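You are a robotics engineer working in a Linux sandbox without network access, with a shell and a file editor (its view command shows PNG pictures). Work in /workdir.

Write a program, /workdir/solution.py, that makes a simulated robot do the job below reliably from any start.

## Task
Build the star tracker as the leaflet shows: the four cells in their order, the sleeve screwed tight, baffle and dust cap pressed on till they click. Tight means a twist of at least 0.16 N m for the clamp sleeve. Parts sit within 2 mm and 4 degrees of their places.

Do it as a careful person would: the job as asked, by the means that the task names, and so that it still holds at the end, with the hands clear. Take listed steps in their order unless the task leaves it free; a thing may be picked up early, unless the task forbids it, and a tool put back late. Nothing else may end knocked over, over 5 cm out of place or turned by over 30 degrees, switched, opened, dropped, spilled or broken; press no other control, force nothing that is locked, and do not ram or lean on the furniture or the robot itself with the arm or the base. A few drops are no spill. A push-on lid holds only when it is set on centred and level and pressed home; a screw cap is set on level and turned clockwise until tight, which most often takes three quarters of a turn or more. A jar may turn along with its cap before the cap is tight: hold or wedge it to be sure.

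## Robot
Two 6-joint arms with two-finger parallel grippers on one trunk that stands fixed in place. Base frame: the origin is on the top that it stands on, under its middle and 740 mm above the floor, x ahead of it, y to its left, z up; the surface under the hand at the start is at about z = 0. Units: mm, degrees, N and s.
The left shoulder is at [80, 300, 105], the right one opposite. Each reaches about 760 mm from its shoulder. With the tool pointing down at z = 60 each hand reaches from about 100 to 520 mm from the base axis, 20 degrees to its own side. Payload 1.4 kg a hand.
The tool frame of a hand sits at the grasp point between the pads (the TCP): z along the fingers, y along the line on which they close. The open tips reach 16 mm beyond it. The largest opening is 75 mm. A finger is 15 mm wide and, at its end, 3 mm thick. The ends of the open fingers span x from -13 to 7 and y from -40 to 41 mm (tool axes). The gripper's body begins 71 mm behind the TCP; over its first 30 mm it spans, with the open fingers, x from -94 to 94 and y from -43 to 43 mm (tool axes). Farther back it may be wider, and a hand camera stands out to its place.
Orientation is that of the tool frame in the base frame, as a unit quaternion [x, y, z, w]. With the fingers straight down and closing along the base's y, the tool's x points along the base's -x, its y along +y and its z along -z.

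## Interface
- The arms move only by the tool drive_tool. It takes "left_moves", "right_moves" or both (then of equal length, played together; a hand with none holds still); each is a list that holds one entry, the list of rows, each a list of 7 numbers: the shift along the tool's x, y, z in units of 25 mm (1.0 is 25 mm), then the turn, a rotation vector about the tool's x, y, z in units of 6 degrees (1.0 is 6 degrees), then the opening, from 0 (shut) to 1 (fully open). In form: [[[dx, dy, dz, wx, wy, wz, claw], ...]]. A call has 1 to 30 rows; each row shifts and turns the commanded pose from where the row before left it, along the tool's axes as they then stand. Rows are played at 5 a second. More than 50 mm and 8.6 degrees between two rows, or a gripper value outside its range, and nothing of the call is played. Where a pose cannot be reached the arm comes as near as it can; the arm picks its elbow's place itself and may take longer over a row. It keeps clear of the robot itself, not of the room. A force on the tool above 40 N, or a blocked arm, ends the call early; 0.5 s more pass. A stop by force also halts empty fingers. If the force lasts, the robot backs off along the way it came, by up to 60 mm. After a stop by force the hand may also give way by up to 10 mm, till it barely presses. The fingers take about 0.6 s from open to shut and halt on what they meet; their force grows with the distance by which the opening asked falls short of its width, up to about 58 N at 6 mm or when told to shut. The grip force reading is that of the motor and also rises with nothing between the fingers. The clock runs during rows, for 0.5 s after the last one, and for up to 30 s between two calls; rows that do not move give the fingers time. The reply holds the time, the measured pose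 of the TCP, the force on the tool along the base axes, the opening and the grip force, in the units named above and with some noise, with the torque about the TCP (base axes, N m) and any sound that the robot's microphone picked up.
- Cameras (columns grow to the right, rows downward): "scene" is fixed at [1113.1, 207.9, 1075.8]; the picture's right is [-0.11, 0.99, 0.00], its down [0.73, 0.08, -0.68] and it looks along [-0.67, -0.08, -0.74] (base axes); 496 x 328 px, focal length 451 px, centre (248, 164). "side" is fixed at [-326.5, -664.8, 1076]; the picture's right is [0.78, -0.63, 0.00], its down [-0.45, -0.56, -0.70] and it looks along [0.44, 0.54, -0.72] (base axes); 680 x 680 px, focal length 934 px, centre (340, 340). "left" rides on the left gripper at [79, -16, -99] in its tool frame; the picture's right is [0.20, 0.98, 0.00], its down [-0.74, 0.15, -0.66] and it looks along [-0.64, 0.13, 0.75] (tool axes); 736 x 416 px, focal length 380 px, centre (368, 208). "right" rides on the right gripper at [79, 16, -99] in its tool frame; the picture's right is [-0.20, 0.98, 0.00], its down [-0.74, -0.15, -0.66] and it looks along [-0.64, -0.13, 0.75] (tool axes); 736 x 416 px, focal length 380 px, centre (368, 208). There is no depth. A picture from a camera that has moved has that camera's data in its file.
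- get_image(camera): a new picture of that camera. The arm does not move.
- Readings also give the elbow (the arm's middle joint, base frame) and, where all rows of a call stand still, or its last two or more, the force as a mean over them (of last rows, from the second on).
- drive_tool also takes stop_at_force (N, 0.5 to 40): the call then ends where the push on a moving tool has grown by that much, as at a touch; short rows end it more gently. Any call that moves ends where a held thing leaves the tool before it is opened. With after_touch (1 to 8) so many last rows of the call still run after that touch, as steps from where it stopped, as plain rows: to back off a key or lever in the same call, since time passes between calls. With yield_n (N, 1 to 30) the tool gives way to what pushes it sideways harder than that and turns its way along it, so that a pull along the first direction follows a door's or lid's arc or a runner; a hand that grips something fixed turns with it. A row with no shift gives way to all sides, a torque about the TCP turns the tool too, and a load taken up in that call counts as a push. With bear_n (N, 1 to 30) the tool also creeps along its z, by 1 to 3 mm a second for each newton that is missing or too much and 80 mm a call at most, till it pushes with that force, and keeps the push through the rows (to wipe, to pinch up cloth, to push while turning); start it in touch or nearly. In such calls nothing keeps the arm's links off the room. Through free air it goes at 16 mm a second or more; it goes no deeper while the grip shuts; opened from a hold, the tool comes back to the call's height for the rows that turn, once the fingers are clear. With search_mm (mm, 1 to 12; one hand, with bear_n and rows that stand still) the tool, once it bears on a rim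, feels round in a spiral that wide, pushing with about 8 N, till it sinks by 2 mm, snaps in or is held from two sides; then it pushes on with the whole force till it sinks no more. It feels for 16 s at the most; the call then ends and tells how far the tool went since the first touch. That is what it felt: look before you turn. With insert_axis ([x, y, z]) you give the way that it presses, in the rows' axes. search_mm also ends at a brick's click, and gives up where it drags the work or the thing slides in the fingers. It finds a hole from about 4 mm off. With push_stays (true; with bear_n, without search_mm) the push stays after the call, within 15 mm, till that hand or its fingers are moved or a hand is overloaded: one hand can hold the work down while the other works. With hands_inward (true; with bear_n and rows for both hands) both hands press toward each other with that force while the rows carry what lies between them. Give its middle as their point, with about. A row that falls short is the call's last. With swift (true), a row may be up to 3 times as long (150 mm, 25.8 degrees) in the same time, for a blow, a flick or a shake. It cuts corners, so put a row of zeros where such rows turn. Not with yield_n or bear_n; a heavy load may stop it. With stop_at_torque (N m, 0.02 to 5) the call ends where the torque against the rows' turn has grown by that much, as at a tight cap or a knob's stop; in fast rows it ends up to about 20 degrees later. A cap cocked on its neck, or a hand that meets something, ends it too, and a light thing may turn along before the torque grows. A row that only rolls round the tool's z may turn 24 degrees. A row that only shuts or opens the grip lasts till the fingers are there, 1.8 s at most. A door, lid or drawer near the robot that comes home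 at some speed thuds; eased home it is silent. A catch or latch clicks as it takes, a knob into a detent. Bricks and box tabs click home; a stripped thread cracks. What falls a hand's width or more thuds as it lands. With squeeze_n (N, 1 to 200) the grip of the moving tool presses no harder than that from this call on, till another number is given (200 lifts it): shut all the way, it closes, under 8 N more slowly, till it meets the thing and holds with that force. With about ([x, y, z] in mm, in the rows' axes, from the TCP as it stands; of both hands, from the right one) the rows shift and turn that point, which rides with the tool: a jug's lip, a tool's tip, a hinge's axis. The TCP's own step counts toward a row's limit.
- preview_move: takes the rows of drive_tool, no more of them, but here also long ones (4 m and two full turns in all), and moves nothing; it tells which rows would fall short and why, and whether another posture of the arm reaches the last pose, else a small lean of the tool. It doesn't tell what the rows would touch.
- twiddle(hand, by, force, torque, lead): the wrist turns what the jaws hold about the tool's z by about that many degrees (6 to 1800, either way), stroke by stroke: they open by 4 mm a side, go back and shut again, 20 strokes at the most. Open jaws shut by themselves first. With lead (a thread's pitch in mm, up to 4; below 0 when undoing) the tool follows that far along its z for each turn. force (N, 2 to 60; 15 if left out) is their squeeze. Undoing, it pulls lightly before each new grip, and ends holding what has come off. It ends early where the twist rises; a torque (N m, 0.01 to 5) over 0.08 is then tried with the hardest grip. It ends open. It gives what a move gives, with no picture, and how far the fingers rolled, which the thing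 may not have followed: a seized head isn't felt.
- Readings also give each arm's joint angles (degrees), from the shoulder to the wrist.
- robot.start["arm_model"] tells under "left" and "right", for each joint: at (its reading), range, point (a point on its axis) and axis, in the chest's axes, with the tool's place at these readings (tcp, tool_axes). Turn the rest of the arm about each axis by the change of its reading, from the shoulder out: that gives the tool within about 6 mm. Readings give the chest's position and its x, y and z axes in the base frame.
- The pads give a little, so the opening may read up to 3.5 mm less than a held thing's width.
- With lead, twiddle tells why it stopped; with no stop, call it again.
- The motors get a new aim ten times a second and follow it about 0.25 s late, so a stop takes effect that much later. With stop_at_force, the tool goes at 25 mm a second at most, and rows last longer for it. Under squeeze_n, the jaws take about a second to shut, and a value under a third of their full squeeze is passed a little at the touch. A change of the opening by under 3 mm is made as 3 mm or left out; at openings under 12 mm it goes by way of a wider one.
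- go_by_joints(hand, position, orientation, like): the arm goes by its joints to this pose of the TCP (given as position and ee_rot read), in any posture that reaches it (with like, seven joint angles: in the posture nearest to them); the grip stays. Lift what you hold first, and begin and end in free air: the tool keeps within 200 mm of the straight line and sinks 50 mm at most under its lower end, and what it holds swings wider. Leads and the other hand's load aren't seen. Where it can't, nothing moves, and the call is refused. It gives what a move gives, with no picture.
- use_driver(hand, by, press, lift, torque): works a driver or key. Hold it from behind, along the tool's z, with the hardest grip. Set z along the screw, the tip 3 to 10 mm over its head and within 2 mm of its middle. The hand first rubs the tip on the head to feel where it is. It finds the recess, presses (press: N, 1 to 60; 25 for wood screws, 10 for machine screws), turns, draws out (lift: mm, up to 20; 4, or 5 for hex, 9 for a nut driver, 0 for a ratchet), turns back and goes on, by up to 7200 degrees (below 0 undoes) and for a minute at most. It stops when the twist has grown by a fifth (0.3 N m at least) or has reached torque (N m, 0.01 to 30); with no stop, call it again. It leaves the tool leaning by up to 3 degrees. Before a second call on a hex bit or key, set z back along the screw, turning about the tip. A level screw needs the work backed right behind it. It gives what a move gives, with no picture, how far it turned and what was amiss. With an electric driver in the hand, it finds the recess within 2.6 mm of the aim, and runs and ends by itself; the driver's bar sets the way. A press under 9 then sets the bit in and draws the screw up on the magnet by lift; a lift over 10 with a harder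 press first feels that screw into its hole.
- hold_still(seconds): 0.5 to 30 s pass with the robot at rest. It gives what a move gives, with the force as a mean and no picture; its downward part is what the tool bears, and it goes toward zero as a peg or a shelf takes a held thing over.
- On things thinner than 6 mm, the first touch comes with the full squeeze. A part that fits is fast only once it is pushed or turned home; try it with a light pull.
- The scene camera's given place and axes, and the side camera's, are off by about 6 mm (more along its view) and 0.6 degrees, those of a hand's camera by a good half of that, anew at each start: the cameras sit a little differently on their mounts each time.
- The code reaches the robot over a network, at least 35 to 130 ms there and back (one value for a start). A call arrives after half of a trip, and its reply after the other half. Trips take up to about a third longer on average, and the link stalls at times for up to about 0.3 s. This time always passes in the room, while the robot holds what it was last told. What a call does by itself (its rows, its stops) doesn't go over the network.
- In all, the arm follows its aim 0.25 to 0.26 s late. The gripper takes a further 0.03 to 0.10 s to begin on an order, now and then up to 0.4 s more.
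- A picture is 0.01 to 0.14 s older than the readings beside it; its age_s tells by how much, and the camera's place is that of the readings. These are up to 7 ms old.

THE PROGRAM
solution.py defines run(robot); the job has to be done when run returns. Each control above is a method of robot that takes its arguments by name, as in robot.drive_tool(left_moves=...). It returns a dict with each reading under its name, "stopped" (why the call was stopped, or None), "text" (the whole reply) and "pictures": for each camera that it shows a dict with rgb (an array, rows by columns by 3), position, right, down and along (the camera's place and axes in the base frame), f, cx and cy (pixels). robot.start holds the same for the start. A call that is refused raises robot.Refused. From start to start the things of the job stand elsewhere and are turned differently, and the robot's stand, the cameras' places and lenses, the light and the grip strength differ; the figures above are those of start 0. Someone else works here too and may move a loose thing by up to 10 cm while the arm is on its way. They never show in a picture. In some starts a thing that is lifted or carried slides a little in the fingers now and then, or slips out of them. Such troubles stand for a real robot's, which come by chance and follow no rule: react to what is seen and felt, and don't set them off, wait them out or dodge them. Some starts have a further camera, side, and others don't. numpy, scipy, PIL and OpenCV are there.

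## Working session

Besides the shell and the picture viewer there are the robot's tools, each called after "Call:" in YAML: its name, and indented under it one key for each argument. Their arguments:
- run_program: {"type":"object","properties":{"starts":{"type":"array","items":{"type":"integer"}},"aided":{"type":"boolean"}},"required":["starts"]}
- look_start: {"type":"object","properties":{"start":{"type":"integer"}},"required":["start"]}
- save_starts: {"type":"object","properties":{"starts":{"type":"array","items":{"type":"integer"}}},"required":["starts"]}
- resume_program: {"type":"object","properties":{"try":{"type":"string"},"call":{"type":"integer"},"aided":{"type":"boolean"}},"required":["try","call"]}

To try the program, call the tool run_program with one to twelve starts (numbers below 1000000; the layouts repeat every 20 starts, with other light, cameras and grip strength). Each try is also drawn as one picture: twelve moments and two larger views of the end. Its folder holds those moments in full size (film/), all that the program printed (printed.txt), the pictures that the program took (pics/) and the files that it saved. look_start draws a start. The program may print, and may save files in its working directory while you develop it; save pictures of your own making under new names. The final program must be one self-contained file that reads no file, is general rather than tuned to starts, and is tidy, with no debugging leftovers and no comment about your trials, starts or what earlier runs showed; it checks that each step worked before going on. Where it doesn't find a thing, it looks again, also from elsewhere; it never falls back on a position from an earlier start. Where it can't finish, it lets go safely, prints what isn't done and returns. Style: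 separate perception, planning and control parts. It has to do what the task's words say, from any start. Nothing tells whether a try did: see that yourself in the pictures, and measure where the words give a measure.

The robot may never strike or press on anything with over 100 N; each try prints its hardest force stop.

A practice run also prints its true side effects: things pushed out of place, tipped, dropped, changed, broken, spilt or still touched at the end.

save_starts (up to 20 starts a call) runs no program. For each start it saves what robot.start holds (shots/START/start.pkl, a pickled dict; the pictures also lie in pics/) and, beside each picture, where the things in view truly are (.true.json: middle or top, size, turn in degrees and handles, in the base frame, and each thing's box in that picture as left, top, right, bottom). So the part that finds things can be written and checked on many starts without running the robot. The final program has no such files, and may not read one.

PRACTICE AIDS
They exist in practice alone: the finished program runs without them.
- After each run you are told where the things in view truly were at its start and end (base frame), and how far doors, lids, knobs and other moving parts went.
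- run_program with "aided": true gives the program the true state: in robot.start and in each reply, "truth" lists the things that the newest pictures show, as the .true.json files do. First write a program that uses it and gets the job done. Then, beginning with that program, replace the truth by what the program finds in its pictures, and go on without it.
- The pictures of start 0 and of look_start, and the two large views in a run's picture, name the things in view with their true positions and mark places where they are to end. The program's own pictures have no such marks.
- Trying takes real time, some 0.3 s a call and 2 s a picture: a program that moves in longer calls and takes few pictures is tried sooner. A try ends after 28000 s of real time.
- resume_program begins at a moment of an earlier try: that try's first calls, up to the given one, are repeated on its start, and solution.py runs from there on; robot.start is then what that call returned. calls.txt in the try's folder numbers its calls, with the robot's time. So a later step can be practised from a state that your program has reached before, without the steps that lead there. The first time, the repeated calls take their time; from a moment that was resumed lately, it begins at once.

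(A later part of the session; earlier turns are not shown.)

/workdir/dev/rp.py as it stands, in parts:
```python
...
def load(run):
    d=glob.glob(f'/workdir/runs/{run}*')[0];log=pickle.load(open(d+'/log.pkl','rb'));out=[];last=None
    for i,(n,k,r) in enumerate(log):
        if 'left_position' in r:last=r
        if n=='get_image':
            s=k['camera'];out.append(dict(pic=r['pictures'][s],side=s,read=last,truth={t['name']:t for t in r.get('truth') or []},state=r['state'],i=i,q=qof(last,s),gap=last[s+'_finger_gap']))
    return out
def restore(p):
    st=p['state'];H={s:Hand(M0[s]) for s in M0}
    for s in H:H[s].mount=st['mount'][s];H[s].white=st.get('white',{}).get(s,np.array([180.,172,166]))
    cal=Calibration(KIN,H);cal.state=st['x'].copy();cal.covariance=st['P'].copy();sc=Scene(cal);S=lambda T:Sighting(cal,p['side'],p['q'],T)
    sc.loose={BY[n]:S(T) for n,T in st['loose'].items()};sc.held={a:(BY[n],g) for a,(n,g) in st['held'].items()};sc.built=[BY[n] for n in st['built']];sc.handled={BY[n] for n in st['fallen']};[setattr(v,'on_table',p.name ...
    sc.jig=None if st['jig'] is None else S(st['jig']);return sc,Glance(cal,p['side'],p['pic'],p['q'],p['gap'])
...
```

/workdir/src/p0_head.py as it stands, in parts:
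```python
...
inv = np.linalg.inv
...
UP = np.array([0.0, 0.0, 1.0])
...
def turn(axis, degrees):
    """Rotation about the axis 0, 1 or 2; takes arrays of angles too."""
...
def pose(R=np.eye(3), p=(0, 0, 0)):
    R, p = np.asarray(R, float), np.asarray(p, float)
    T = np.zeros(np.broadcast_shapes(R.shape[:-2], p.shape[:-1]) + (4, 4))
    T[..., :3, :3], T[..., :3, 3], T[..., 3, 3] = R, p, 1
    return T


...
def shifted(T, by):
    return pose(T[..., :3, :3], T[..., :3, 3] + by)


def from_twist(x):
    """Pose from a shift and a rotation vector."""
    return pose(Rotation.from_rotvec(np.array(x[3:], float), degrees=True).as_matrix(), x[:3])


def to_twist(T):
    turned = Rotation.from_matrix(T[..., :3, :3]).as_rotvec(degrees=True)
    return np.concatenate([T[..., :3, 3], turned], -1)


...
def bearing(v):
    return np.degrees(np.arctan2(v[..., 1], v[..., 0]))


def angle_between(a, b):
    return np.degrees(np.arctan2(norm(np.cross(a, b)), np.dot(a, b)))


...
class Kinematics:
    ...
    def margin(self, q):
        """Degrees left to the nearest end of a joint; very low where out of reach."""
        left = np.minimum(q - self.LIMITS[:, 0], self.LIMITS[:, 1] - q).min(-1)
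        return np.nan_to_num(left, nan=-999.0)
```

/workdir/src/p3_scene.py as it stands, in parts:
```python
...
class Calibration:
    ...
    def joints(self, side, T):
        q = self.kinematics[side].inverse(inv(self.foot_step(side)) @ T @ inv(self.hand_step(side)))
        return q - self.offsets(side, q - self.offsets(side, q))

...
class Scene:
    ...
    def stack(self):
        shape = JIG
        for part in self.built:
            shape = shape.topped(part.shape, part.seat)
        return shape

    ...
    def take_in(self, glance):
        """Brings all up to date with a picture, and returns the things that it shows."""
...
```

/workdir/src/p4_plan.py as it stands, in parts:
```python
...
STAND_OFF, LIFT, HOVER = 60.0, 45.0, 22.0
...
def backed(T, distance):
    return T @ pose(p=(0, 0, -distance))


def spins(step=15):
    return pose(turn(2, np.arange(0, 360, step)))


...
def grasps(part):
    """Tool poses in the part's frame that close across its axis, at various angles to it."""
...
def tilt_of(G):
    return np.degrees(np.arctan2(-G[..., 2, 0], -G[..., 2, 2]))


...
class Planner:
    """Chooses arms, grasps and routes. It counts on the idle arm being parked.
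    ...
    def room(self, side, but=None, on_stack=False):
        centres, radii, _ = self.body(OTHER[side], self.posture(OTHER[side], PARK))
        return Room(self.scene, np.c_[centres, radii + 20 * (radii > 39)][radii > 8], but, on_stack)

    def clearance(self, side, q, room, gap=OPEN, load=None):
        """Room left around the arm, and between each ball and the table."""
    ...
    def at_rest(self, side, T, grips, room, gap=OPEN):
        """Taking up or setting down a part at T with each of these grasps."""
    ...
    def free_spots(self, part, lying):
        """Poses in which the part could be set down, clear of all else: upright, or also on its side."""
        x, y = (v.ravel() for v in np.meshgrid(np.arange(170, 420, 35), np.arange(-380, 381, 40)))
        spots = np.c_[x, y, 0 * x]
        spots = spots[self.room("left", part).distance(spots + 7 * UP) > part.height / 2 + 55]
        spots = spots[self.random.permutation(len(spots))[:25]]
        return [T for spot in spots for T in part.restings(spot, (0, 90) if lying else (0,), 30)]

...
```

```bash
cd /workdir; for s in 86 104 107; do echo "#### $s"; grep -nE "^SAB|^==|TROUBLE|STOP|TRUE|HEARD|Stopped|lost|found|route" runs/035_start$s/out.txt | cut -c1-170 | head -120; done
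```

```text
#### 86
19:   found clamp sleeve [ 475.5   72.4   26.3 -102.2   39.5  102.8] [n385 sight1.00 e0.90 c0.98 s2.0]
20:   found aperture cell [206.2  -0.5  -0.9   0.2   0.    0.1] [n203 sight1.00 e0.84 c1.00 s0.7]
21:   found dust cap [ 149.2 -122.3   -0.2    0.     0.1    0. ] [n197 sight1.00 e0.84 c0.98 s0.8]
22:   found thin lens cell [ 361.1 -286.5   -0.8   -0.1    0.2    0. ] [n214 sight1.00 e0.81 c0.99 s1.2]
23:   found thick lens cell [350.9 -63.5  -1.1   0.1   0.2   0.1] [n213 sight1.00 e0.72 c0.96 s0.8]
24:   found light baffle [ 165.  -341.5   -2.4    0.5    0.1    0.1] [n262 sight1.00 e0.73 c0.93 s1.6]
25:   found filter cell [ 125.9 -482.7   -0.1    0.1    0.    -0. ] [n102 sight0.46 e0.90 c0.96 s0.8]
29:SAB filter cell toss
30:SABDONE
31:== filter cell 0 37.5
37:     TRUE filter cell [140.0, -479.0, 54.0] tilt 0 z [45.0, 62.0]
40:SABTOSS 0.28
41:route right 2.8 1 371 364
42:TROUBLE the filter cell is not seen in the hand
44:== filter cell 1 95.4
47:     TRUE filter cell [207.0, -439.0, 9.0] tilt 0 z [0.0, 17.0]
58:   found filter cell [ 189.8 -453.    18.6   -0.  -180.     0.3] [n102 sight1.00 e0.71 c0.90 s1.2]
64:route right 3.0 1 454 411
71:     TRUE filter cell [208.0, -436.0, 55.0] tilt 0 z [47.0, 64.0]
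74:route right 2.8 1 369 288
76:     TRUE filter cell [292.0, -373.0, 69.0] tilt 87 z [43.0, 96.0]
79:     TRUE filter cell [299.0, -380.0, 23.0] tilt 90 z [-1.0, 46.0]
92:     TRUE filter cell [298.0, -378.0, 66.0] tilt 90 z [42.0, 90.0]
95:route right 2.3 2 654 634
97:     TRUE filter cell [280.0, -179.0, 94.0] tilt 1 z [85.0, 103.0]
102:     TRUE filter cell [281.0, -181.0, 74.0] tilt 2 z [65.0, 83.0]
107:     TRUE filter cell [277.0, -180.0, 72.0] tilt 1 z [63.0, 82.0]
112:     TRUE filter cell [280.0, -180.0, 77.0] tilt 3 z [67.0, 86.0]
117:     TRUE filter cell [279.0, -181.0, 74.0] tilt 3 z [65.0, 84.0]
122:     TRUE filter cell [279.0, -180.0, 67.0] tilt 3 z [57.0, 77.0]
128:     TRUE filter cell [280.0, -180.0, 66.0] tilt 0 z [57.0, 74.0]
138:SAB thick lens cell toss
139:SABDONE
140:== thick lens cell 0 243.7
146:     TRUE thick lens cell [363.0, -67.0, 47.0] tilt 2 z [34.0, 60.0]
149:SABTOSS 0.61
150:STOP stopped in row 5 (right hand): the held thing left the tool; the commanded pose is now the measured one []
151:TROUBLE stopped in row 5 (right hand): the held thing left the tool; the commanded pose is now the measured one
153:== thick lens cell 1 260.8
155:route right 3.0 1 97 69
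157:     TRUE thick lens cell [315.0, -30.0, 13.0] tilt 180 z [0.0, 25.0]
159:   found thick lens cell [ 296.6  -32.    24.2   -0.  -180.    -0. ] [n131 sight1.00 e0.93 c0.98 s1.0]
171:     TRUE thick lens cell [313.0, -29.0, 52.0] tilt 179 z [39.0, 65.0]
174:route left 2.7 1 380 365
176:     TRUE thick lens cell [259.0, 180.0, 59.0] tilt 94 z [33.0, 86.0]
180:     TRUE thick lens cell [259.0, 182.0, 23.0] tilt 90 z [-4.0, 50.0]
185:route left 8.3 2 470 451
191:     TRUE thick lens cell [258.0, 183.0, 65.0] tilt 90 z [38.0, 92.0]
194:route left 1.6 1 334 306
196:     TRUE thick lens cell [277.0, -174.0, 101.0] tilt 5 z [86.0, 116.0]
201:     TRUE thick lens cell [281.0, -180.0, 106.0] tilt 3 z [92.0, 120.0]
206:     TRUE thick lens cell [280.0, -179.0, 87.0] tilt 2 z [73.0, 101.0]
211:     TRUE thick lens cell [279.0, -179.0, 85.0] tilt 2 z [71.0, 99.0]
216:     TRUE thick lens cell [281.0, -178.0, 89.0] tilt 2 z [76.0, 103.0]
221:     TRUE filter cell [280.0, -179.0, 66.0] tilt 2 z [57.0, 75.0]
222:     TRUE thick lens cell [280.0, -179.0, 83.0] tilt 1 z [70.0, 96.0]
228:     TRUE filter cell [280.0, -180.0, 66.0] tilt 0 z [57.0, 74.0]
229:     TRUE thick lens cell [280.0, -180.0, 82.0] tilt 0 z [69.0, 94.0]
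234:SAB aperture cell drop
237:route right 13.3 1 527 523
240:SABTROUBLE dropped
241:SABDONE
242:== aperture cell 0 406.5
245:     TRUE aperture cell [222.0, -4.0, 8.0] tilt 0 z [0.0, 16.0]
247:   found aperture cell [204.5  -5.9  -0.1  -0.   -0.   -0. ] [n204 sight1.00 e0.93 c1.00 s0.2]
249:route right 1.0 1 506 502
254:route right 20.4 1 520 514
258:     TRUE aperture cell [220.0, -4.0, 51.0] tilt 0 z [43.0, 59.0]
261:route right 3.0 1 220 209
263:     TRUE aperture cell [279.0, -178.0, 124.0] tilt 0 z [116.0, 132.0]
268:     TRUE aperture cell [280.0, -180.0, 105.0] tilt 1 z [97.0, 113.0]
273:     TRUE aperture cell [280.0, -180.0, 97.0] tilt 0 z [89.0, 106.0]
283:SAB thin lens cell drop
286:route right 10.1 1 186 174
289:SABTROUBLE dropped
290:SABDONE
291:== thin lens cell 0 472.7
294:     TRUE thin lens cell [377.0, -283.0, 10.0] tilt 0 z [0.0, 20.0]
296:   found thin lens cell [ 359.9 -285.9   -0.6    0.     0.1   -0. ] [n224 sight1.00 e0.93 c0.99 s1.2]
305:     TRUE thin lens cell [376.0, -283.0, 50.0] tilt 1 z [40.0, 61.0]
308:route right 3.0 1 190 169
310:     TRUE thin lens cell [281.0, -183.0, 138.0] tilt 0 z [128.0, 148.0]
315:     TRUE thin lens cell [280.0, -179.0, 119.0] tilt 1 z [109.0, 129.0]
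320:     TRUE aperture cell [279.0, -180.0, 97.0] tilt 0 z [89.0, 105.0]
321:     TRUE thin lens cell [279.0, -180.0, 110.0] tilt 1 z [100.0, 120.0]
327:     TRUE thin lens cell [279.0, -180.0, 110.0] tilt 0 z [100.0, 120.0]
332:SAB clamp sleeve toss
333:SABDONE
334:== clamp sleeve 0 514.7
337:route left 1.8 1 366 356
341:     TRUE clamp sleeve [467.0, 104.0, 71.0] tilt 89 z [42.0, 99.0]
344:SABTOSS 0.44
345:route left 1.2 1 223 210
346:TROUBLE the clamp sleeve is not seen in the hand
348:== clamp sleeve 1 547.4
350:route right 0.5 2 342 323
352:     TRUE clamp sleeve [93.0, 169.0, 28.0] tilt 90 z [-9.0, 65.0]
353:     TRUE dust cap [157.0, -124.0, 12.0] tilt 0 z [0.0, 23.0]
356:route right 0.7 1 202 181
360:route right 0.7 2 298 282
398:route right 2.7 1 179 175
402:TROUBLE the clamp sleeve is not to be found
403:At the clamp sleeve: the clamp sleeve is not to be found.
404:== clamp sleeve 2 890.3
406:route right 1.2 1 283 245
410:route right 2.0 1 167 150
414:route right 0.7 1 267 253
453:route right 3.0 1 187 181
457:TROUBLE the clamp sleeve is not to be found
458:At the clamp sleeve: the clamp sleeve is not to be found.
459:== clamp sleeve 3 1220.7
461:route right 0.8 2 277 262
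465:route right 2.1 1 133 108
469:route right 3.0 1 263 250
476:route left 1.4 1 221 215
482:   found clamp sleeve [ 38.9 154.2  27.4 -17.5  88.7  17.7] [n279 sight0.85 e0.82 c1.00 s0.7]
484:route right 3.0 1 648 647
492:TROUBLE no way to take the clamp sleeve
494:== clamp sleeve 4 1350.2
500:   found clamp sleeve [ 39.5 151.3  28.4 -17.7  88.9  17.7] [n320 sight1.00 e0.86 c1.00 s1.0]
#### 104
19:   found thick lens cell [ 171.8 -285.2   -0.4   -0.1    0.    -0. ] [n226 sight1.00 e0.87 c0.99 s0.7]
20:   found dust cap [401.8 131.6  -2.2   0.2  -0.   -0. ] [n195 sight1.00 e0.81 c0.96 s1.1]
21:   found thin lens cell [ 404.1 -335.2   -0.9   -0.1    0.2   -0. ] [n214 sight1.00 e0.79 c0.96 s1.2]
23:   found clamp sleeve [207.2 -89.8  28.7 -13.3  89.2  13.3] [n285 sight1.00 e0.76 c1.00 s0.7]
24:   found filter cell [ 287.6 -302.3   -0.8   -0.1    0.1   -0. ] [n218 sight1.00 e0.78 c0.96 s1.1]
25:   found aperture cell [153.4  27.3  -0.7   0.    0.   -0. ] [n203 sight1.00 e0.70 c1.00 s0.5]
26:   found light baffle [384.3 -36.6  -2.   -0.1   0.3  -0.1] [n237 sight1.00 e0.73 c0.94 s1.7]
34:SAB filter cell toss
35:SABDONE
36:== filter cell 0 36.3
44:     TRUE filter cell [283.0, -299.0, 50.0] tilt 1 z [41.0, 59.0]
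48:SABTOSS 0.49
49:route right 2.0 1 150 94
50:TROUBLE the filter cell is not seen in the hand
52:== filter cell 1 93.3
55:     TRUE filter cell [288.0, -328.0, 9.0] tilt 180 z [0.0, 17.0]
57:   found filter cell [ 287.6 -332.3   17.    -0.   180.    -0.1] [n77 sight0.60 e0.97 c0.92 s0.7]
64:route right 2.4 1 315 296
70:     TRUE filter cell [285.0, -326.0, 52.0] tilt 180 z [43.0, 60.0]
73:route right 0.4 1 296 287
75:     TRUE filter cell [275.0, -381.0, 67.0] tilt 91 z [36.0, 98.0]
78:     TRUE filter cell [275.0, -377.0, 23.0] tilt 90 z [-8.0, 53.0]
83:route right 5.3 2 457 436
91:     TRUE filter cell [277.0, -378.0, 66.0] tilt 88 z [36.0, 97.0]
95:route right 3.0 2 375 333
97:     TRUE filter cell [282.0, -182.0, 96.0] tilt 1 z [87.0, 105.0]
102:     TRUE filter cell [281.0, -180.0, 75.0] tilt 1 z [66.0, 83.0]
107:     TRUE filter cell [278.0, -183.0, 73.0] tilt 1 z [64.0, 82.0]
112:     TRUE filter cell [279.0, -182.0, 74.0] tilt 1 z [65.0, 83.0]
117:     TRUE filter cell [281.0, -180.0, 74.0] tilt 1 z [65.0, 83.0]
122:     TRUE filter cell [279.0, -181.0, 74.0] tilt 1 z [65.0, 83.0]
127:     TRUE filter cell [280.0, -180.0, 75.0] tilt 2 z [66.0, 84.0]
131:TROUBLE the hand does not settle over the stack
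133:== filter cell 2 204.2
135:     TRUE filter cell [279.0, -182.0, 93.0] tilt 2 z [83.0, 102.0]
138:route right 2.5 1 347 315
140:     TRUE filter cell [276.0, -374.0, 64.0] tilt 88 z [34.0, 95.0]
143:     TRUE filter cell [277.0, -376.0, 23.0] tilt 90 z [-7.0, 52.0]
152:     TRUE filter cell [277.0, -377.0, 67.0] tilt 89 z [37.0, 97.0]
155:route right 2.6 2 338 291
157:     TRUE filter cell [281.0, -179.0, 92.0] tilt 0 z [83.0, 100.0]
162:     TRUE filter cell [280.0, -180.0, 74.0] tilt 0 z [65.0, 83.0]
167:     TRUE filter cell [280.0, -180.0, 67.0] tilt 0 z [58.0, 75.0]
173:     TRUE filter cell [280.0, -180.0, 66.0] tilt 0 z [57.0, 74.0]
178:SAB thick lens cell flip
182:route right 2.1 1 353 298
186:     TRUE thick lens cell [173.0, -284.0, 56.0] tilt 1 z [43.0, 69.0]
189:route right 3.0 2 638 592
191:     TRUE thick lens cell [237.0, 181.0, 63.0] tilt 89 z [33.0, 94.0]
194:     TRUE thick lens cell [239.0, 184.0, 22.0] tilt 89 z [-8.0, 53.0]
198:route right 3.0 1 558 546
205:route left 4.0 2 384 301
211:     TRUE thick lens cell [238.0, 184.0, 66.0] tilt 89 z [35.0, 96.0]
213:route left 0.3 1 235 219
215:     TRUE thick lens cell [408.0, 301.0, 53.0] tilt 179 z [40.0, 66.0]
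218:     TRUE thick lens cell [414.0, 301.0, 13.0] tilt 180 z [0.0, 25.0]
220:SABDONE
221:== thick lens cell 0 343.5
224:   found thick lens cell [415.  299.3  23.7   0.1 180.   -0.1] [n135 sight1.00 e0.90 c0.95 s1.6]
233:     TRUE thick lens cell [410.0, 301.0, 52.0] tilt 179 z [39.0, 65.0]
235:TROUBLE no place to set the thick lens cell down
237:== thick lens cell 1 369.5
239:     TRUE thick lens cell [409.0, 301.0, 91.0] tilt 179 z [78.0, 104.0]
245:TROUBLE no place to set the thick lens cell down
247:== thick lens cell 2 372.1
249:     TRUE thick lens cell [408.0, 301.0, 95.0] tilt 179 z [82.0, 108.0]
251:TROUBLE no place to set the thick lens cell down
253:== thick lens cell 3 374.9
259:TROUBLE no place to set the thick lens cell down
261:== thick lens cell 4 374.9
263:     TRUE thick lens cell [408.0, 301.0, 96.0] tilt 179 z [83.0, 108.0]
265:TROUBLE no place to set the thick lens cell down
267:== thick lens cell 5 374.9
273:TROUBLE no place to set the thick lens cell down
275:== thick lens cell 6 374.9
278:TROUBLE no place to set the thick lens cell down
280:== thick lens cell 7 374.9
286:TROUBLE no place to set the thick lens cell down
288:== thick lens cell 8 374.9
290:     TRUE thick lens cell [409.0, 301.0, 96.0] tilt 179 z [83.0, 109.0]
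292:TROUBLE no place to set the thick lens cell down
294:== thick lens cell 9 374.9
300:TROUBLE no place to set the thick lens cell down
302:Stopped: the thick lens cell could not be fitted. Not fitted: thick lens cell, aperture cell, thin lens cell, clamp sleeve, light baffle, dust cap.
304:     TRUE thick lens cell [409.0, 301.0, 97.0] tilt 179 z [84.0, 110.0]
311:     TRUE thick lens cell [409.0, 302.0, 97.0] tilt 179 z [84.0, 110.0]
#### 107
18:   found dust cap [225.  121.7   0.2   0.   -0.    0. ] [n183 sight1.00 e0.85 c0.99 s0.7]
20:   found clamp sleeve [239.5 -30.5  28.8  17.2  88.8 -17.3] [n277 sight0.92 e0.79 c1.00 s2.1]
21:   found thick lens cell [395.8 -11.   -0.5   0.1   0.1  -0. ] [n219 sight1.00 e0.80 c0.98 s0.8]
22:   found aperture cell [ 429.6 -160.6   -1.2    0.1    0.1    0. ] [n200 sight1.00 e0.76 c0.99 s0.9]
23:   found filter cell [ 154.4 -205.8   -0.7    0.1   -0.     0. ] [n205 sight1.00 e0.76 c0.96 s0.8]
24:   found light baffle [ 416.4 -327.4   -1.7   -0.5    0.5   -0.1] [n247 sight1.00 e0.73 c0.95 s1.8]
25:   found thin lens cell [ 235.6 -301.5   -1.1    0.2    0.    -0. ] [n207 sight1.00 e0.75 c0.88 s1.3]
30:SAB filter cell drop
33:route left 9.8 1 648 638
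37:SABTROUBLE dropped
38:SABDONE
39:== filter cell 0 93.9
42:     TRUE filter cell [167.0, -185.0, 9.0] tilt 0 z [0.0, 17.0]
44:   found filter cell [ 171.2 -183.     0.1   -0.1   -0.     0. ] [n216 sight1.00 e0.89 c0.99 s0.5]
50:route right 1.7 1 79 66
54:     TRUE filter cell [178.0, -134.0, 9.0] tilt 0 z [0.0, 17.0]
57:   lost filter cell None
58:   found filter cell [ 181.2 -132.     0.3    0.    -0.1    0. ] [n185 sight0.86 e0.96 c1.00 s0.9]
59:TROUBLE the filter cell has moved
61:== filter cell 1 115.8
72:     TRUE filter cell [177.0, -138.0, 51.0] tilt 0 z [42.0, 60.0]
76:route right 2.9 1 171 156
78:     TRUE filter cell [280.0, -179.0, 91.0] tilt 0 z [83.0, 100.0]
83:     TRUE filter cell [279.0, -179.0, 73.0] tilt 1 z [64.0, 82.0]
88:     TRUE filter cell [280.0, -180.0, 66.0] tilt 1 z [57.0, 75.0]
94:     TRUE filter cell [280.0, -180.0, 66.0] tilt 0 z [57.0, 74.0]
99:SAB thick lens cell none
100:SABDONE
101:== thick lens cell 0 153.8
107:     TRUE thick lens cell [392.0, -15.0, 49.0] tilt 1 z [36.0, 62.0]
110:route right 3.0 1 300 297
112:     TRUE thick lens cell [281.0, -181.0, 106.0] tilt 1 z [93.0, 119.0]
117:     TRUE thick lens cell [280.0, -180.0, 90.0] tilt 1 z [77.0, 102.0]
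122:     TRUE thick lens cell [280.0, -180.0, 82.0] tilt 1 z [70.0, 95.0]
128:     TRUE thick lens cell [280.0, -180.0, 82.0] tilt 0 z [69.0, 94.0]
133:SAB aperture cell none
134:SABDONE
135:== aperture cell 0 182.8
138:route right 6.1 1 190 181
142:     TRUE aperture cell [426.0, -162.0, 50.0] tilt 1 z [41.0, 58.0]
145:route right 1.0 1 226 215
147:     TRUE aperture cell [279.0, -180.0, 125.0] tilt 0 z [116.0, 133.0]
152:     TRUE aperture cell [280.0, -180.0, 105.0] tilt 1 z [96.0, 113.0]
157:     TRUE aperture cell [280.0, -180.0, 98.0] tilt 0 z [90.0, 106.0]
163:     TRUE aperture cell [280.0, -180.0, 97.0] tilt 0 z [89.0, 105.0]
168:SAB thin lens cell none
169:SABDONE
170:== thin lens cell 0 213.8
173:route right 5.0 2 224 189
177:     TRUE thin lens cell [232.0, -303.0, 56.0] tilt 0 z [46.0, 66.0]
180:route right 3.0 1 235 205
182:     TRUE thin lens cell [279.0, -181.0, 137.0] tilt 1 z [126.0, 147.0]
187:     TRUE thin lens cell [280.0, -180.0, 119.0] tilt 1 z [109.0, 129.0]
192:     TRUE thin lens cell [280.0, -180.0, 110.0] tilt 1 z [100.0, 121.0]
198:     TRUE thin lens cell [280.0, -180.0, 110.0] tilt 0 z [100.0, 120.0]
203:SAB clamp sleeve none
204:SABDONE
205:== clamp sleeve 0 242.4
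209:route right 3.0 1 238 224
215:     TRUE clamp sleeve [272.0, -51.0, 67.0] tilt 90 z [38.0, 96.0]
219:     TRUE clamp sleeve [339.0, 52.0, 72.0] tilt 91 z [43.0, 101.0]
222:     TRUE clamp sleeve [341.0, 61.0, 28.0] tilt 90 z [-4.0, 60.0]
226:route right 1.9 1 529 525
230:     TRUE clamp sleeve [341.0, 61.0, 67.0] tilt 90 z [35.0, 98.0]
233:route left 3.0 1 315 288
235:     TRUE clamp sleeve [278.0, -180.0, 166.0] tilt 2 z [126.0, 207.0]
240:     TRUE clamp sleeve [279.0, -180.0, 162.0] tilt 1 z [123.0, 202.0]
245:     TRUE thick lens cell [280.0, -179.0, 82.0] tilt 0 z [69.0, 94.0]
246:     TRUE aperture cell [279.0, -179.0, 97.0] tilt 0 z [89.0, 105.0]
247:     TRUE thin lens cell [279.0, -179.0, 110.0] tilt 0 z [100.0, 120.0]
248:     TRUE clamp sleeve [279.0, -179.0, 145.0] tilt 1 z [105.0, 185.0]
253:     TRUE clamp sleeve [279.0, -179.0, 132.0] tilt 0 z [92.0, 172.0]
258:     TRUE clamp sleeve [280.0, -181.0, 119.0] tilt 1 z [79.0, 159.0]
263:     TRUE aperture cell [280.0, -179.0, 97.0] tilt 0 z [89.0, 105.0]
264:     TRUE thin lens cell [280.0, -180.0, 110.0] tilt 0 z [100.0, 120.0]
265:     TRUE clamp sleeve [279.0, -179.0, 106.0] tilt 1 z [66.0, 146.0]
270:     TRUE clamp sleeve [280.0, -180.0, 97.0] tilt 0 z [57.0, 136.0]
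276:     TRUE clamp sleeve [280.0, -180.0, 95.0] tilt 0 z [56.0, 135.0]
282:route left 0.3 1 565 544
302:     TRUE clamp sleeve [280.0, -180.0, 92.0] tilt 0 z [53.0, 132.0]
307:SAB light baffle toss
308:SABDONE
309:== light baffle 0 594.0
312:route right 3.0 1 315 280
316:     TRUE light baffle [411.0, -331.0, 69.0] tilt 1 z [41.0, 98.0]
319:SABTOSS 0.26
320:route right 0.2 1 178 157
321:TROUBLE the light baffle is not seen in the hand
323:== light baffle 1 619.3
325:route right 2.9 1 132 109
327:     TRUE light baffle [390.0, -278.0, 28.0] tilt 0 z [0.0, 56.0]
330:route right 1.9 2 225 174
333:   found light baffle [ 395.  -275.6   -1.1   -0.1    0.2   -0. ] [n204 sight0.86 e0.92 c0.97 s1.4]
335:route right 0.4 2 303 256
339:route right 3.0 1 213 204
343:     TRUE light baffle [390.0, -278.0, 70.0] tilt 1 z [41.0, 99.0]
346:route right 0.1 2 207 174
348:     TRUE light baffle [282.0, -182.0, 184.0] tilt 0 z [156.0, 213.0]
353:     TRUE light baffle [280.0, -180.0, 164.0] tilt 0 z [136.0, 192.0]
358:     TRUE light baffle [280.0, -180.0, 156.0] tilt 0 z [128.0, 185.0]
364:     TRUE light baffle [280.0, -180.0, 154.0] tilt 0 z [126.0, 182.0]
380:  HEARD snap call 432
383:     TRUE light baffle [280.0, -180.0, 153.0] tilt 0 z [125.0, 181.0]
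386:SAB dust cap toss
387:SABDONE
388:== dust cap 0 739.9
391:route right 1.5 1 323 288
395:     TRUE dust cap [221.0, 117.0, 48.0] tilt 1 z [36.0, 60.0]
398:SABTOSS 0.54
399:  HEARD thud call 450
400:route right 2.2 1 148 142
401:TROUBLE the dust cap is not seen in the hand
403:== dust cap 1 766.1
405:route right 3.0 1 234 193
407:     TRUE dust cap [301.0, -40.0, 12.0] tilt 0 z [0.0, 23.0]
409:   found dust cap [304.9 -36.7  -0.5  -0.   -0.1  -0. ] [n192 sight1.00 e0.91 c0.99 s1.0]
411:route right 3.0 2 533 459
416:route right 0.7 2 629 540
422:     TRUE dust cap [300.0, -42.0, 50.0] tilt 1 z [37.0, 62.0]
426:route right 2.8 2 310 277
```

View /workdir/runs/035_start104/film.png

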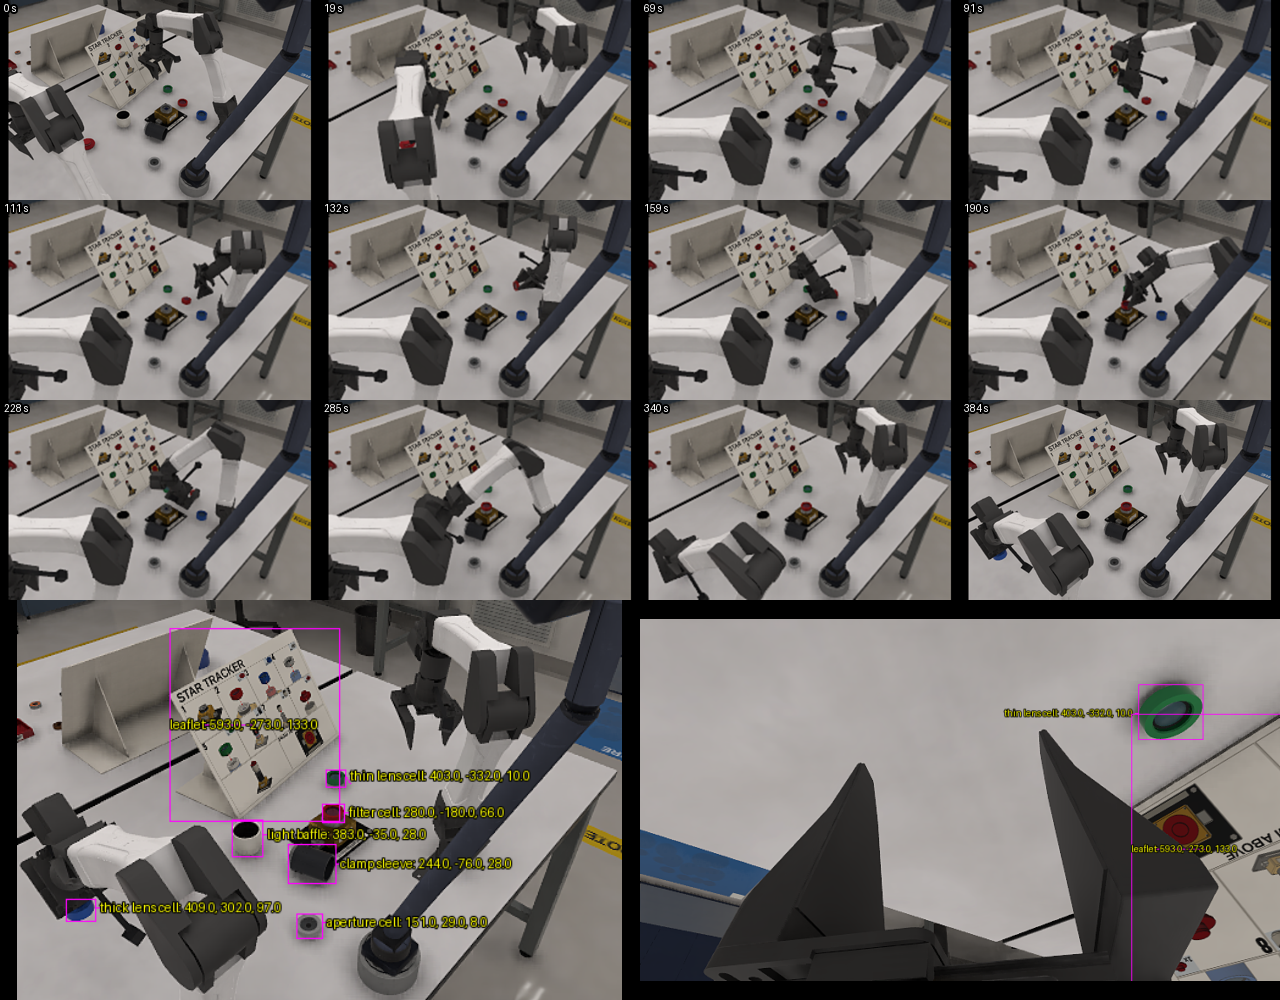

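```bash
cd /workdir; sed -n 218,240p runs/035_start104/out.txt | cut -c1-220; echo; sed -n 480,520p runs/035_start86/out.txt | cut -c1-200; cat src/p1_things.py | sed -n 95,199p; cat dev/rp.py
```

```text
     TRUE thick lens cell [414.0, 301.0, 13.0] tilt 180 z [0.0, 25.0]
   loose thick lens cell [n106 sight1.00 e0.87 c0.93 s0.8] True
SABDONE
== thick lens cell 0 343.5
best_of left 8.262686995007472 [-0.4 11.2 94.6 70.   1.1  0.9]
  pic 51 call 186 left
   found thick lens cell [415.  299.3  23.7   0.1 180.   -0.1] [n135 sight1.00 e0.90 c0.95 s1.6]
best_of left 10.454927928389226 [ 3.7 15.  90.2 73.4 -3.1 64.9]
  pic 52 call 188 left
fetch thick lens cell (np.float64(inf), 'left', np.int64(0)) 0
   relay (np.float64(48.30440421630982), 'left', np.int64(6)) [303.8 390.8  22.5  46.7  80.9 -46.7]
   angle -133 75.0 [ -0.5  -3.  144.5  -7.6   1.4   0.6]
  pic 53 call 190 left
  pic 54 call 192 left
  pic 55 call 199 left
     TRUE thick lens cell [410.0, 301.0, 52.0] tilt 179 z [39.0, 65.0]
   held [n71 sight0.69 e0.86 c0.98 s1.2]
TROUBLE no place to set the thick lens cell down
At the thick lens cell: no place to set the thick lens cell down.
== thick lens cell 1 369.5
  pic 56 call 201 left
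     TRUE thick lens cell [409.0, 301.0, 91.0] tilt 179 z [78.0, 104.0]
   held [n71 sight0.69 e0.11 c0.89 s0.2]

   jig [n21 sight0.03 e0.57 c0.72 s1.2]
   ends clamp sleeve [n279 sight0.85 e0.82 c1.00 s0.7] [n217 sight0.75 e0.42 c0.96 s0.8] 0.41
   found clamp sleeve [ 38.9 154.2  27.4 -17.5  88.7  17.7] [n279 sight0.85 e0.82 c1.00 s0.7]
best_of right 18.243046176961705 [ 84.7  24.3  74.2  62.7   4.4 -19.3]
route right 3.0 1 648 647
  pic 140 call 428 right
   ends clamp sleeve [n250 sight1.00 e0.96 c1.00 s1.0] [n215 sight1.00 e0.66 c1.00 s1.4] 0.71
best_of right 35.5718241555945 [ 73.6  33.7  63.1  72.4  23.3 -74.9]
  pic 141 call 430 right
   ends clamp sleeve [n324 sight1.00 e0.91 c1.00 s1.1] [n275 sight0.97 e0.53 c0.98 s1.5] 1.11
fetch clamp sleeve (np.float64(inf), 'left', np.int64(0)) 0
fetch clamp sleeve (np.float64(inf), 'left', np.int64(0)) 12
TROUBLE no way to take the clamp sleeve
At the clamp sleeve: no way to take the clamp sleeve.
== clamp sleeve 4 1350.2
best_of right 13.344831792402326 [ 84.5  23.6  74.8  62.6   4.5 -19.5]
  pic 142 call 432 right
best_of right 33.018246275330796 [ 73.6  33.6  63.3  72.3  23.4 -74.9]
  pic 143 call 434 right
   ends clamp sleeve [n320 sight1.00 e0.86 c1.00 s1.0] [n284 sight1.00 e0.51 c0.99 s0.4] 0.35
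   found clamp sleeve [ 39.5 151.3  28.4 -17.7  88.9  17.7] [n320 sight1.00 e0.86 c1.00 s1.0]
best_of right 70.47080614947656 [86.9  9.6 98.3 42.2  0.6 -2.2]
  pic 144 call 436 right
   ends clamp sleeve [n283 sight1.00 e0.87 c1.00 s0.6] [n291 sight0.95 e0.59 c1.00 s0.9] 0.64
fetch clamp sleeve (np.float64(inf), 'left', np.int64(0)) 0
fetch clamp sleeve (np.float64(inf), 'left', np.int64(0)) 12
TROUBLE no way to take the clamp sleeve
At the clamp sleeve: no way to take the clamp sleeve.
== clamp sleeve 5 1383.9
best_of right 16.73867381712888 [ 82.1  26.7  70.2  66.4   8.4 -36.6]
  pic 145 call 438 right
best_of right 53.54010564458108 [86.9  9.6 98.2 42.1  0.7 -2.3]
  pic 146 call 440 right
   ends clamp sleeve [n283 sight1.00 e0.86 c1.00 s0.9] [n314 sight1.00 e0.41 c0.95 s0.6] 0.47
   found clamp sleeve [ 39.4 151.3  28.5 -17.8  88.7  18. ] [n283 sight1.00 e0.86 c1.00 s0.9]
best_of right 48.099623663113164 [ 73.7  33.5  63.3  72.3  23.4 -74.8]
  pic 147 call 442 right
   ends clamp sleeve [n324 sight1.00 e0.88 c1.00 s1.0] [n281 sight0.99 e0.53 c0.96 s0.6] 0.84
fetch clamp sleeve (np.float64(inf), 'left', np.int64(0)) 0
fetch clamp sleeve (np.float64(inf), 'left', np.int64(0)) 12
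TROUBLE no way to take the clamp sleeve
    return [(corners[i - 1], corners[i]) for i in range(4)]


PLATE = (-60.2, -70.2, 0.5), (60.2, 70.2, 6.5)
HOUSING = (-36.2, -36.2, 0), (36.2, 36.2, 45)
CLAMPS = (-13, -52, 0), (13, 52, 21)
JIG = Shape(tubes=[(16.4, 24, 51.5, 62, GREY), (15.4, 21, 48, 60.6, GREY), (0, 16, 48, 56, ANY)],
            rings=[(23.9, 62), (16.4, 62), (15.4, 60.6), (24, 51.5)],
            walls=[(24, 51.5, 62)],
            boxes=[(*PLATE, DARK), (*HOUSING, GOLD | DARK), (*CLAMPS, GREY),
                   ((-33.1, -33.1, 0), (33.1, 33.1, 48.1), GOLD | DARK),
                   ((-57.8, -50.3, 6), (-46.6, 50.3, 7.8), GREY), ((-36.4, -22, 14), (-35, 22, 38), GREY)],
            lines=rectangle(-60.2, 60.2, 70.2, 6.5) + rectangle(-60.2, 60.2, 70.2, 0.5)
            + rectangle(-57.8, -46.6, 50.3, 7.8) + rectangle(-36.2, 36.2, 36.2, 45)
            + rectangle(-33.1, 33.1, 33.1, 48.1) + rectangle(-7.1, 7.1, 7.1, 56))

MAST = Shape(tubes=[(0, 55, 0, 45, ANY), (0, 42, 0, 130, ANY), (0, 20, 0, 700, ANY)])

# The leaflet's board, from the middle of its foot edge; spots of its print: across, up the slope, colour.
LEAFLET_LEAN, LEAFLET_WIDTH, LEAFLET_SLOPE = 32, 420, 315
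LEAFLET_PRINT = ([(-101 + 8 * a, 49 + 8 * b, RED) for a in (-1, 1) for b in (-1, 1)]
                 + [(-101 + 18 * a, 49 + 18 * b, GOLD) for a in (-1, 1) for b in (-1, 1)]
                 + [(-101 + 33 * a, 49 + 26 * b, DARK) for a in (-1, 1) for b in (-1, 1)]
                 + [(102, 51, DARK), (103, 33, GOLD), (102, 85, RED), (152, 149, GREEN), (-152, 145, RED),
                    (53, 240, RED), (-50, 238, BLUE), (150, 235, GOLD)]
                 + [(across, 50, WHITE) for across in (-170, -40, 0, 40, 170)])


class Part:
    """A round part; its frame sits in the middle of its foot.

    seat: height of its foot in the finished tracker;  rim: height that the foot must clear on the way there
    proud: how much higher it rests until it is screwed or pressed home
    clues: colours, their height and their least half width, by which it is spotted; the first is for it as laid out
    bands: where the fingers may take it: lowest height of their tips, height of the grip, range of angles to the axis
    widths: the widths that it has between the fingers;  tilts: the angles at which it can come to rest on the table
    """

    def __init__(self, name, shape, seat, rim, proud, clues, bands, widths, tilts=(0, 90, 180)):
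        self.name, self.shape, self.seat, self.rim, self.proud = name, shape, seat, rim, proud
        self.clues, self.bands, self.widths, self.tilts = clues, bands, widths, tilts
        self.radius = max(tube[1] for tube in shape.tubes)
        self.height = 2 * shape.middle[2]

    def fits(self, gap):
        """Whether fingers shut to this gap may have it between them."""
        return any(-5 < gap - width < 3 for width in self.widths)

    def centre(self, T):
        return apply(T, self.shape.middle)

    def settled(self, T):
        """The nearest pose in which it stands or lies on the table."""
        tilt = min(self.tilts, key=lambda tilt: abs(tilt - angle_between(T[:3, 2], UP)))
        return self.resting(self.centre(T) * [1, 1, 0], tilt, bearing(T[:3, 2]) * (0 < tilt < 180))

    def resting(self, place, tilt=0.0, heading=0.0):
        """Its pose with the middle over `place`, tilted toward the heading, touching the height of `place`."""
        R = turn(2, heading) @ turn(1, tilt)
        lowest = min(z * R[2, 2] - r * abs(R[2, 0]) for _, r, *ends, _ in self.shape.tubes for z in ends)
        return pose(R, np.r_[(place - R @ self.shape.middle)[:2], place[2] - lowest])

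    def restings(self, point, tilts, step):
        """Its poses on the table under the point, at these tilts and at headings `step` apart."""
        return [self.resting(point * [1, 1, 0], tilt, heading)
                for tilt in tilts for heading in range(0, 360 if 0 < tilt < 180 else 1, step)]


def cell(name, height, seat, colour, window, *clues):
    """A ring with a spigot under it and a chamfered bore; `window` is the radius of what shows on the bore's floor."""
    floor = height - 5.35
    shape = Shape(tubes=[(16.4, 22.5, 5.2, height, colour), (15.3, 17, 5.2, height - 1.3, colour | DARK),
                         (0 if colour == LIGHT else 12.5, 15, 0, 6, colour), (0, 16, 5.5, floor, DARK if colour == LIGHT else ANY)],
                  rings=[(22.5, height), (22.5, 5.2), (16.4, height), (15.3, height - 1.3), (15, floor),
                         (window, floor), (15, 0.5)],
                  walls=[(22.5, 5.2, height)])
    return Part(name, shape, seat, seat + 5, 0, clues, [(7.5, (height + 8) / 2, 0, 180)], [45])


# In the leaflet's order.
CELLS = [cell("filter cell", 17, 57, RED, 12.5, (RED, 13, 2.5)),
         cell("thick lens cell", 25, 69, BLUE, 12.5, (BLUE, 18, 2.5)),
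         cell("aperture cell", 16, 89, LIGHT, 4.9, (DARK, 11, 3.5), (BUSY, 11, 6)),
         cell("thin lens cell", 20, 100, GREEN, 12.5, (GREEN, 15, 2.5))]
SLEEVE = Part("clamp sleeve",
              Shape(tubes=[(25.4, 27.9, 0, 71, DARK), (24.2, 26, 1.3, 70, DARK), (14, 26, 67.5, 71, DARK),
                           (20.4, 24, 70, 79, GREY), (19.2, 21, 70, 77.7, GREY)],
                    rings=[(27.8, 0), (25.4, 0), (24.2, 1.3), (27.9, 71), (24, 71), (14, 71), (24, 79),
                           (20.4, 79), (19.2, 77.7)],
                    walls=[(27.8, 0, 42), (28.2, 43, 66), (24, 71, 79)]),
              53, 120, 3, [(DARK, 28, 9)], [(8, 26, 20, 90), (12, 40, 40, 180), (12, 54, 0, 60)], [56.5])
BAFFLE = Part("light baffle",
              Shape(tubes=[(26.5, 29, 16.2, 56, LIGHT), (26.2, 27.2, 17, 55.6, BLACK), (0, 27, 16.5, 18, DARK),
                           (15.1, 24, 7.1, 17, LIGHT), (15.1, 19, 0, 8, LIGHT), (14.8, 15.8, 0.4, 17, BLACK)],
                    rings=[(29, 56), (26.5, 56), (29, 16.2), (24, 7.1), (19, 1.2), (15.1, 0)],
                    walls=[(29, 16, 56)]),
              125, 132, 4, [(BLACK, 54, 5), (BLACK, 22, 3)], [(18, 35, 0, 180)], [58], (0, 60, 90, 180))
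CAP = Part("dust cap",
           Shape(tubes=[(0, 25.5, 0.7, 7, RED | DARK), (0, 29, 6, 9, RED), (0, 14, 8, 22.1, RED | GREY),
                        (0, 13, 8, 23, RED | DARK)],
                 rings=[(25.5, 0.7), (29, 6), (29, 9), (14, 22.1), (13, 23)],
                 walls=[(14, 10, 22)]),
           175, 181, 4, [(RED, 13, 4)], [(12, 17, 0, 45), (0, 8, 90, 180)], [28, 58], (0, 90, 139, 180))
PARTS = CELLS + [SLEEVE, BAFFLE, CAP]
SHAPES = {p.name: p.shape for p in PARTS}  # build: drop
import sys,glob,pickle,time;sys.path[:0]=['/workdir/dev','/workdir/src']
from common import qof,gam,draw,PAL,KIN,M0,mont
from p6_task import *
np.set_printoptions(suppress=True,linewidth=200,precision=1)
BY={p.name:p for p in PARTS}
def load(run):
    d=glob.glob(f'/workdir/runs/{run}*')[0];log=pickle.load(open(d+'/log.pkl','rb'));out=[];last=None
    for i,(n,k,r) in enumerate(log):
        if 'left_position' in r:last=r
        if n=='get_image':
            s=k['camera'];out.append(dict(pic=r['pictures'][s],side=s,read=last,truth={t['name']:t for t in r.get('truth') or []},state=r['state'],i=i,q=qof(last,s),gap=last[s+'_finger_gap']))
    return out
def restore(p):
    st=p['state'];H={s:Hand(M0[s]) for s in M0}
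    for s in H:H[s].mount=st['mount'][s];H[s].white=st.get('white',{}).get(s,np.array([180.,172,166]))
    cal=Calibration(KIN,H);cal.state=st['x'].copy();cal.covariance=st['P'].copy();sc=Scene(cal);S=lambda T:Sighting(cal,p['side'],p['q'],T)
    sc.loose={BY[n]:S(T) for n,T in st['loose'].items()};sc.held={a:(BY[n],g) for a,(n,g) in st['held'].items()};sc.built=[BY[n] for n in st['built']];sc.handled={BY[n] for n in st['fallen']};[setattr(v,'on_table',p.name in st['rests'] if 'rests' in st else p not in sc.handled) for p,v in sc.loose.items()];sc.taken_as=sc.slid_to=st['taken'];sc.leaflet=st['leaflet']
    sc.jig=None if st['jig'] is None else S(st['jig']);return sc,Glance(cal,p['side'],p['pic'],p['q'],p['gap'])
def things(sc,g):
    th=[(p.shape,s.pose) for p,s in sc.loose.items()]+([(sc.stack(),sc.jig.pose)] if sc.jig else [])+[(p.shape,g.tool@G) for a,(p,G) in sc.held.items() if a==g.side]
    return [t for t in th if g.view.shows(apply(t[1],t[0].middle),t[0].span)]
def show(run,idx,z=1,crop=None,cols=2,redo=True):
    P=load(run);ims=[]
    for i in idx:
        sc,g=restore(P[i]);print('pic',i)
        if redo:sc.take_in(g)
        im=draw(g.view,things(sc,g),z)
        ims.append(im if crop is None else im[crop[2]*z:crop[3]*z,crop[0]*z:crop[1]*z])
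    mont(ims,cols,labels=list(idx))
if __name__=='__main__':
    a=sys.argv;show(a[1],eval(a[2]),int(a[3]) if len(a)>3 else 1,eval(a[4]) if len(a)>4 else None,int(a[5]) if len(a)>5 else 2)
```

View /workdir/runs/035_start86/film.png

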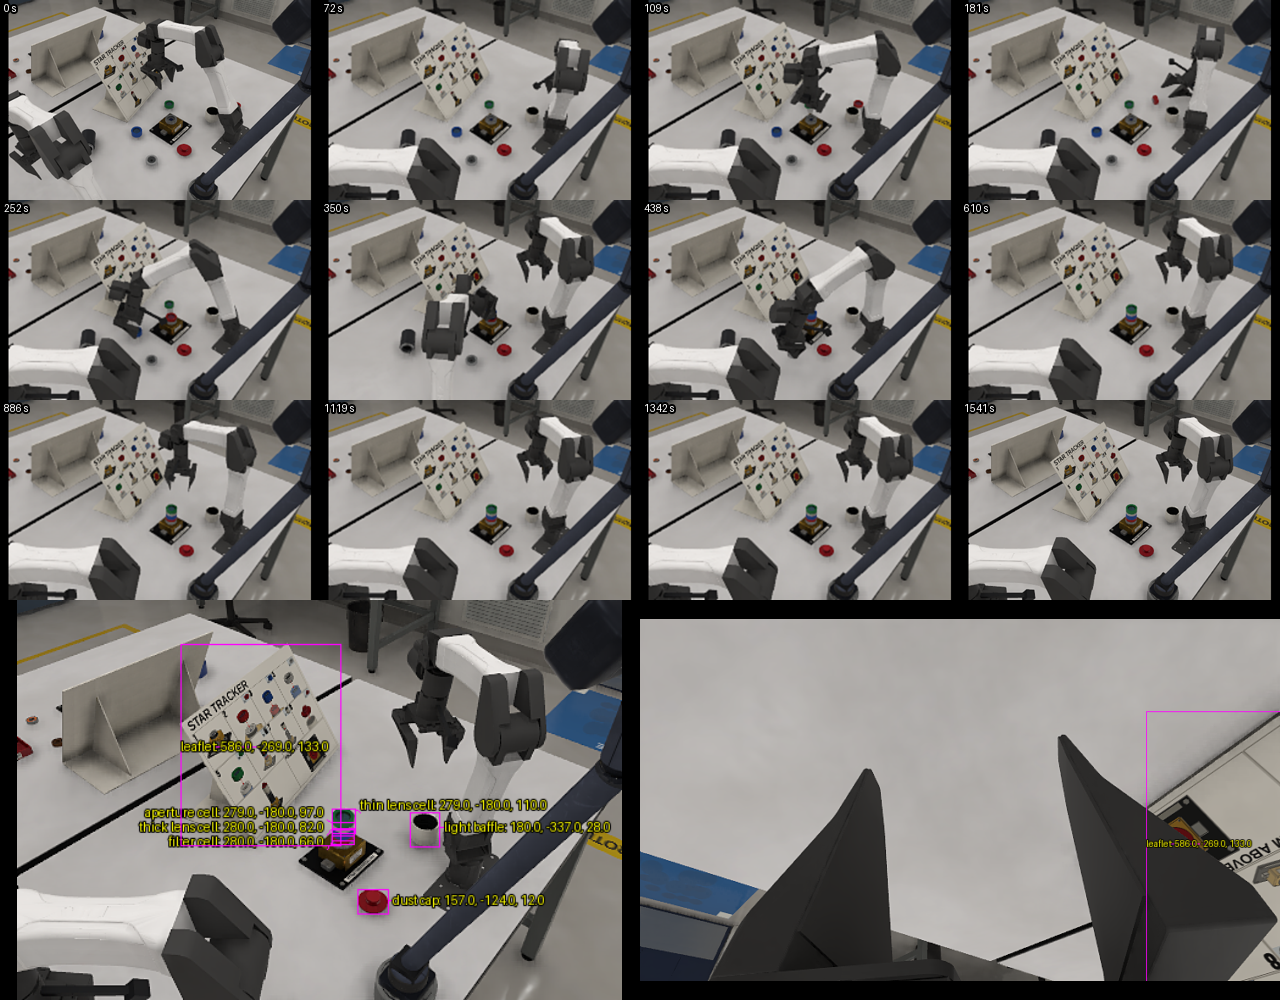

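```bash
cd /workdir/dev; export OMP_NUM_THREADS=1 OPENBLAS_NUM_THREADS=1; cat > t80.py <<'E'
from rp import *
P=load('035_start104');sc,g=restore(P[55]);part,g0=sc.held['left'];sc.take_in(g);part,grip=sc.held['left']
print('tilt',tilt_of(inv(g0)),tilt_of(inv(grip)));print(to_twist(inv(g0)),to_twist(inv(grip)))
pl=Planner(sc,{'left':[],'right':[]});room=pl.room('left',part)
wish=from_twist(np.array([303.8,390.8,22.5,46.7,80.9,-46.7]))
for gr in(grasps(part)[6],inv(g0),inv(grip)):
    print(to_twist(gr),pl.at_rest('left',wish,gr[None],room)[0])
    T=wish;level=pose(turn(2, bearing(T[:3, 2])) @ turn(1, angle_between(T[:3, 2], UP)), T[:3, 3]);G=level@spins()@gr
    slope=np.degrees(np.arcsin(np.abs(G[...,2,1]).clip(0,1)));ok=(slope<20)&(G[:,2,2]<-0.4)
    for H in G[ok]:
        s=np.stack([H,backed(H,30),backed(H,60),shifted(H,UP*LIFT)]);q=sc.calibration.joints('left',s);f,h=pl.clearance('left',q,room)
        print('  ',H[:3,3],sc.calibration.kinematics['left'].margin(q),f,h.min(-1),h[0].argmin())
print(len(pl.free_spots(part,True)))
E
python3 t80.py
```

```text
   held [n70 sight0.68 e0.83 c0.97 s1.6]
tilt -134.00313445921586 -134.75747332732038
[  6.5  -0.    5.   -0.1 -46.   -0.3] [  4.7   0.1   6.4   0.3 -45.2  -0.4]
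[  6.8   0.    4.6   0.  -47.    0. ] [12.1]
   [307.6 387.7  29. ] [17.8 10.3  3.   8.4] [105.1 109.1 117.1 105.8] [-6.7 14.5 35.7 38.3] 21
   [306.1 386.8  29.3] [30.7 22.1 14.  20.3] [105.1 103.5 105.5 105.1] [ 5.9 27.8 49.8 50.9] 10
   [304.6 386.   29. ] [39.2 34.2 24.7 33. ] [108.5  97.2  87.2 108.5] [-6.7 14.5 35.7 38.3] 10
[  6.5  -0.    5.   -0.1 -46.   -0.3] [16.4]
   [307.8 387.3  28.8] [17.6 10.   2.7  8.2] [104.7 108.6 116.4 105.2] [-8.9 11.9 32.7 36.1] 21
   [306.3 386.5  29. ] [30.3 21.7 13.6 19.9] [105.2 103.5 105.6 105.2] [ 3.6 25.1 46.7 48.6] 21
   [304.9 385.6  28.8] [38.4 33.6 24.1 32.5] [109.   97.6  87.6 109. ] [-8.5 12.3 33.2 36.5] 10
[  4.7   0.1   6.4   0.3 -45.2  -0.4] [inf]
   [308.  385.8  27. ] [18.4 10.8  3.4  8.9] [103.5 106.8 114.  103.8] [-11.8   8.8  29.3  33.2] 21
   [307.  385.2  27.2] [31.1 22.4 14.2 20.7] [104.7 102.6 104.3 104.7] [ 0.4 21.7 42.9 45.4] 21
   [305.9 384.6  27. ] [37.6 34.3 24.6 33.3] [108.8  98.2  87.4 109.4] [-11.8   8.7  29.3  33.2] 10
325
```

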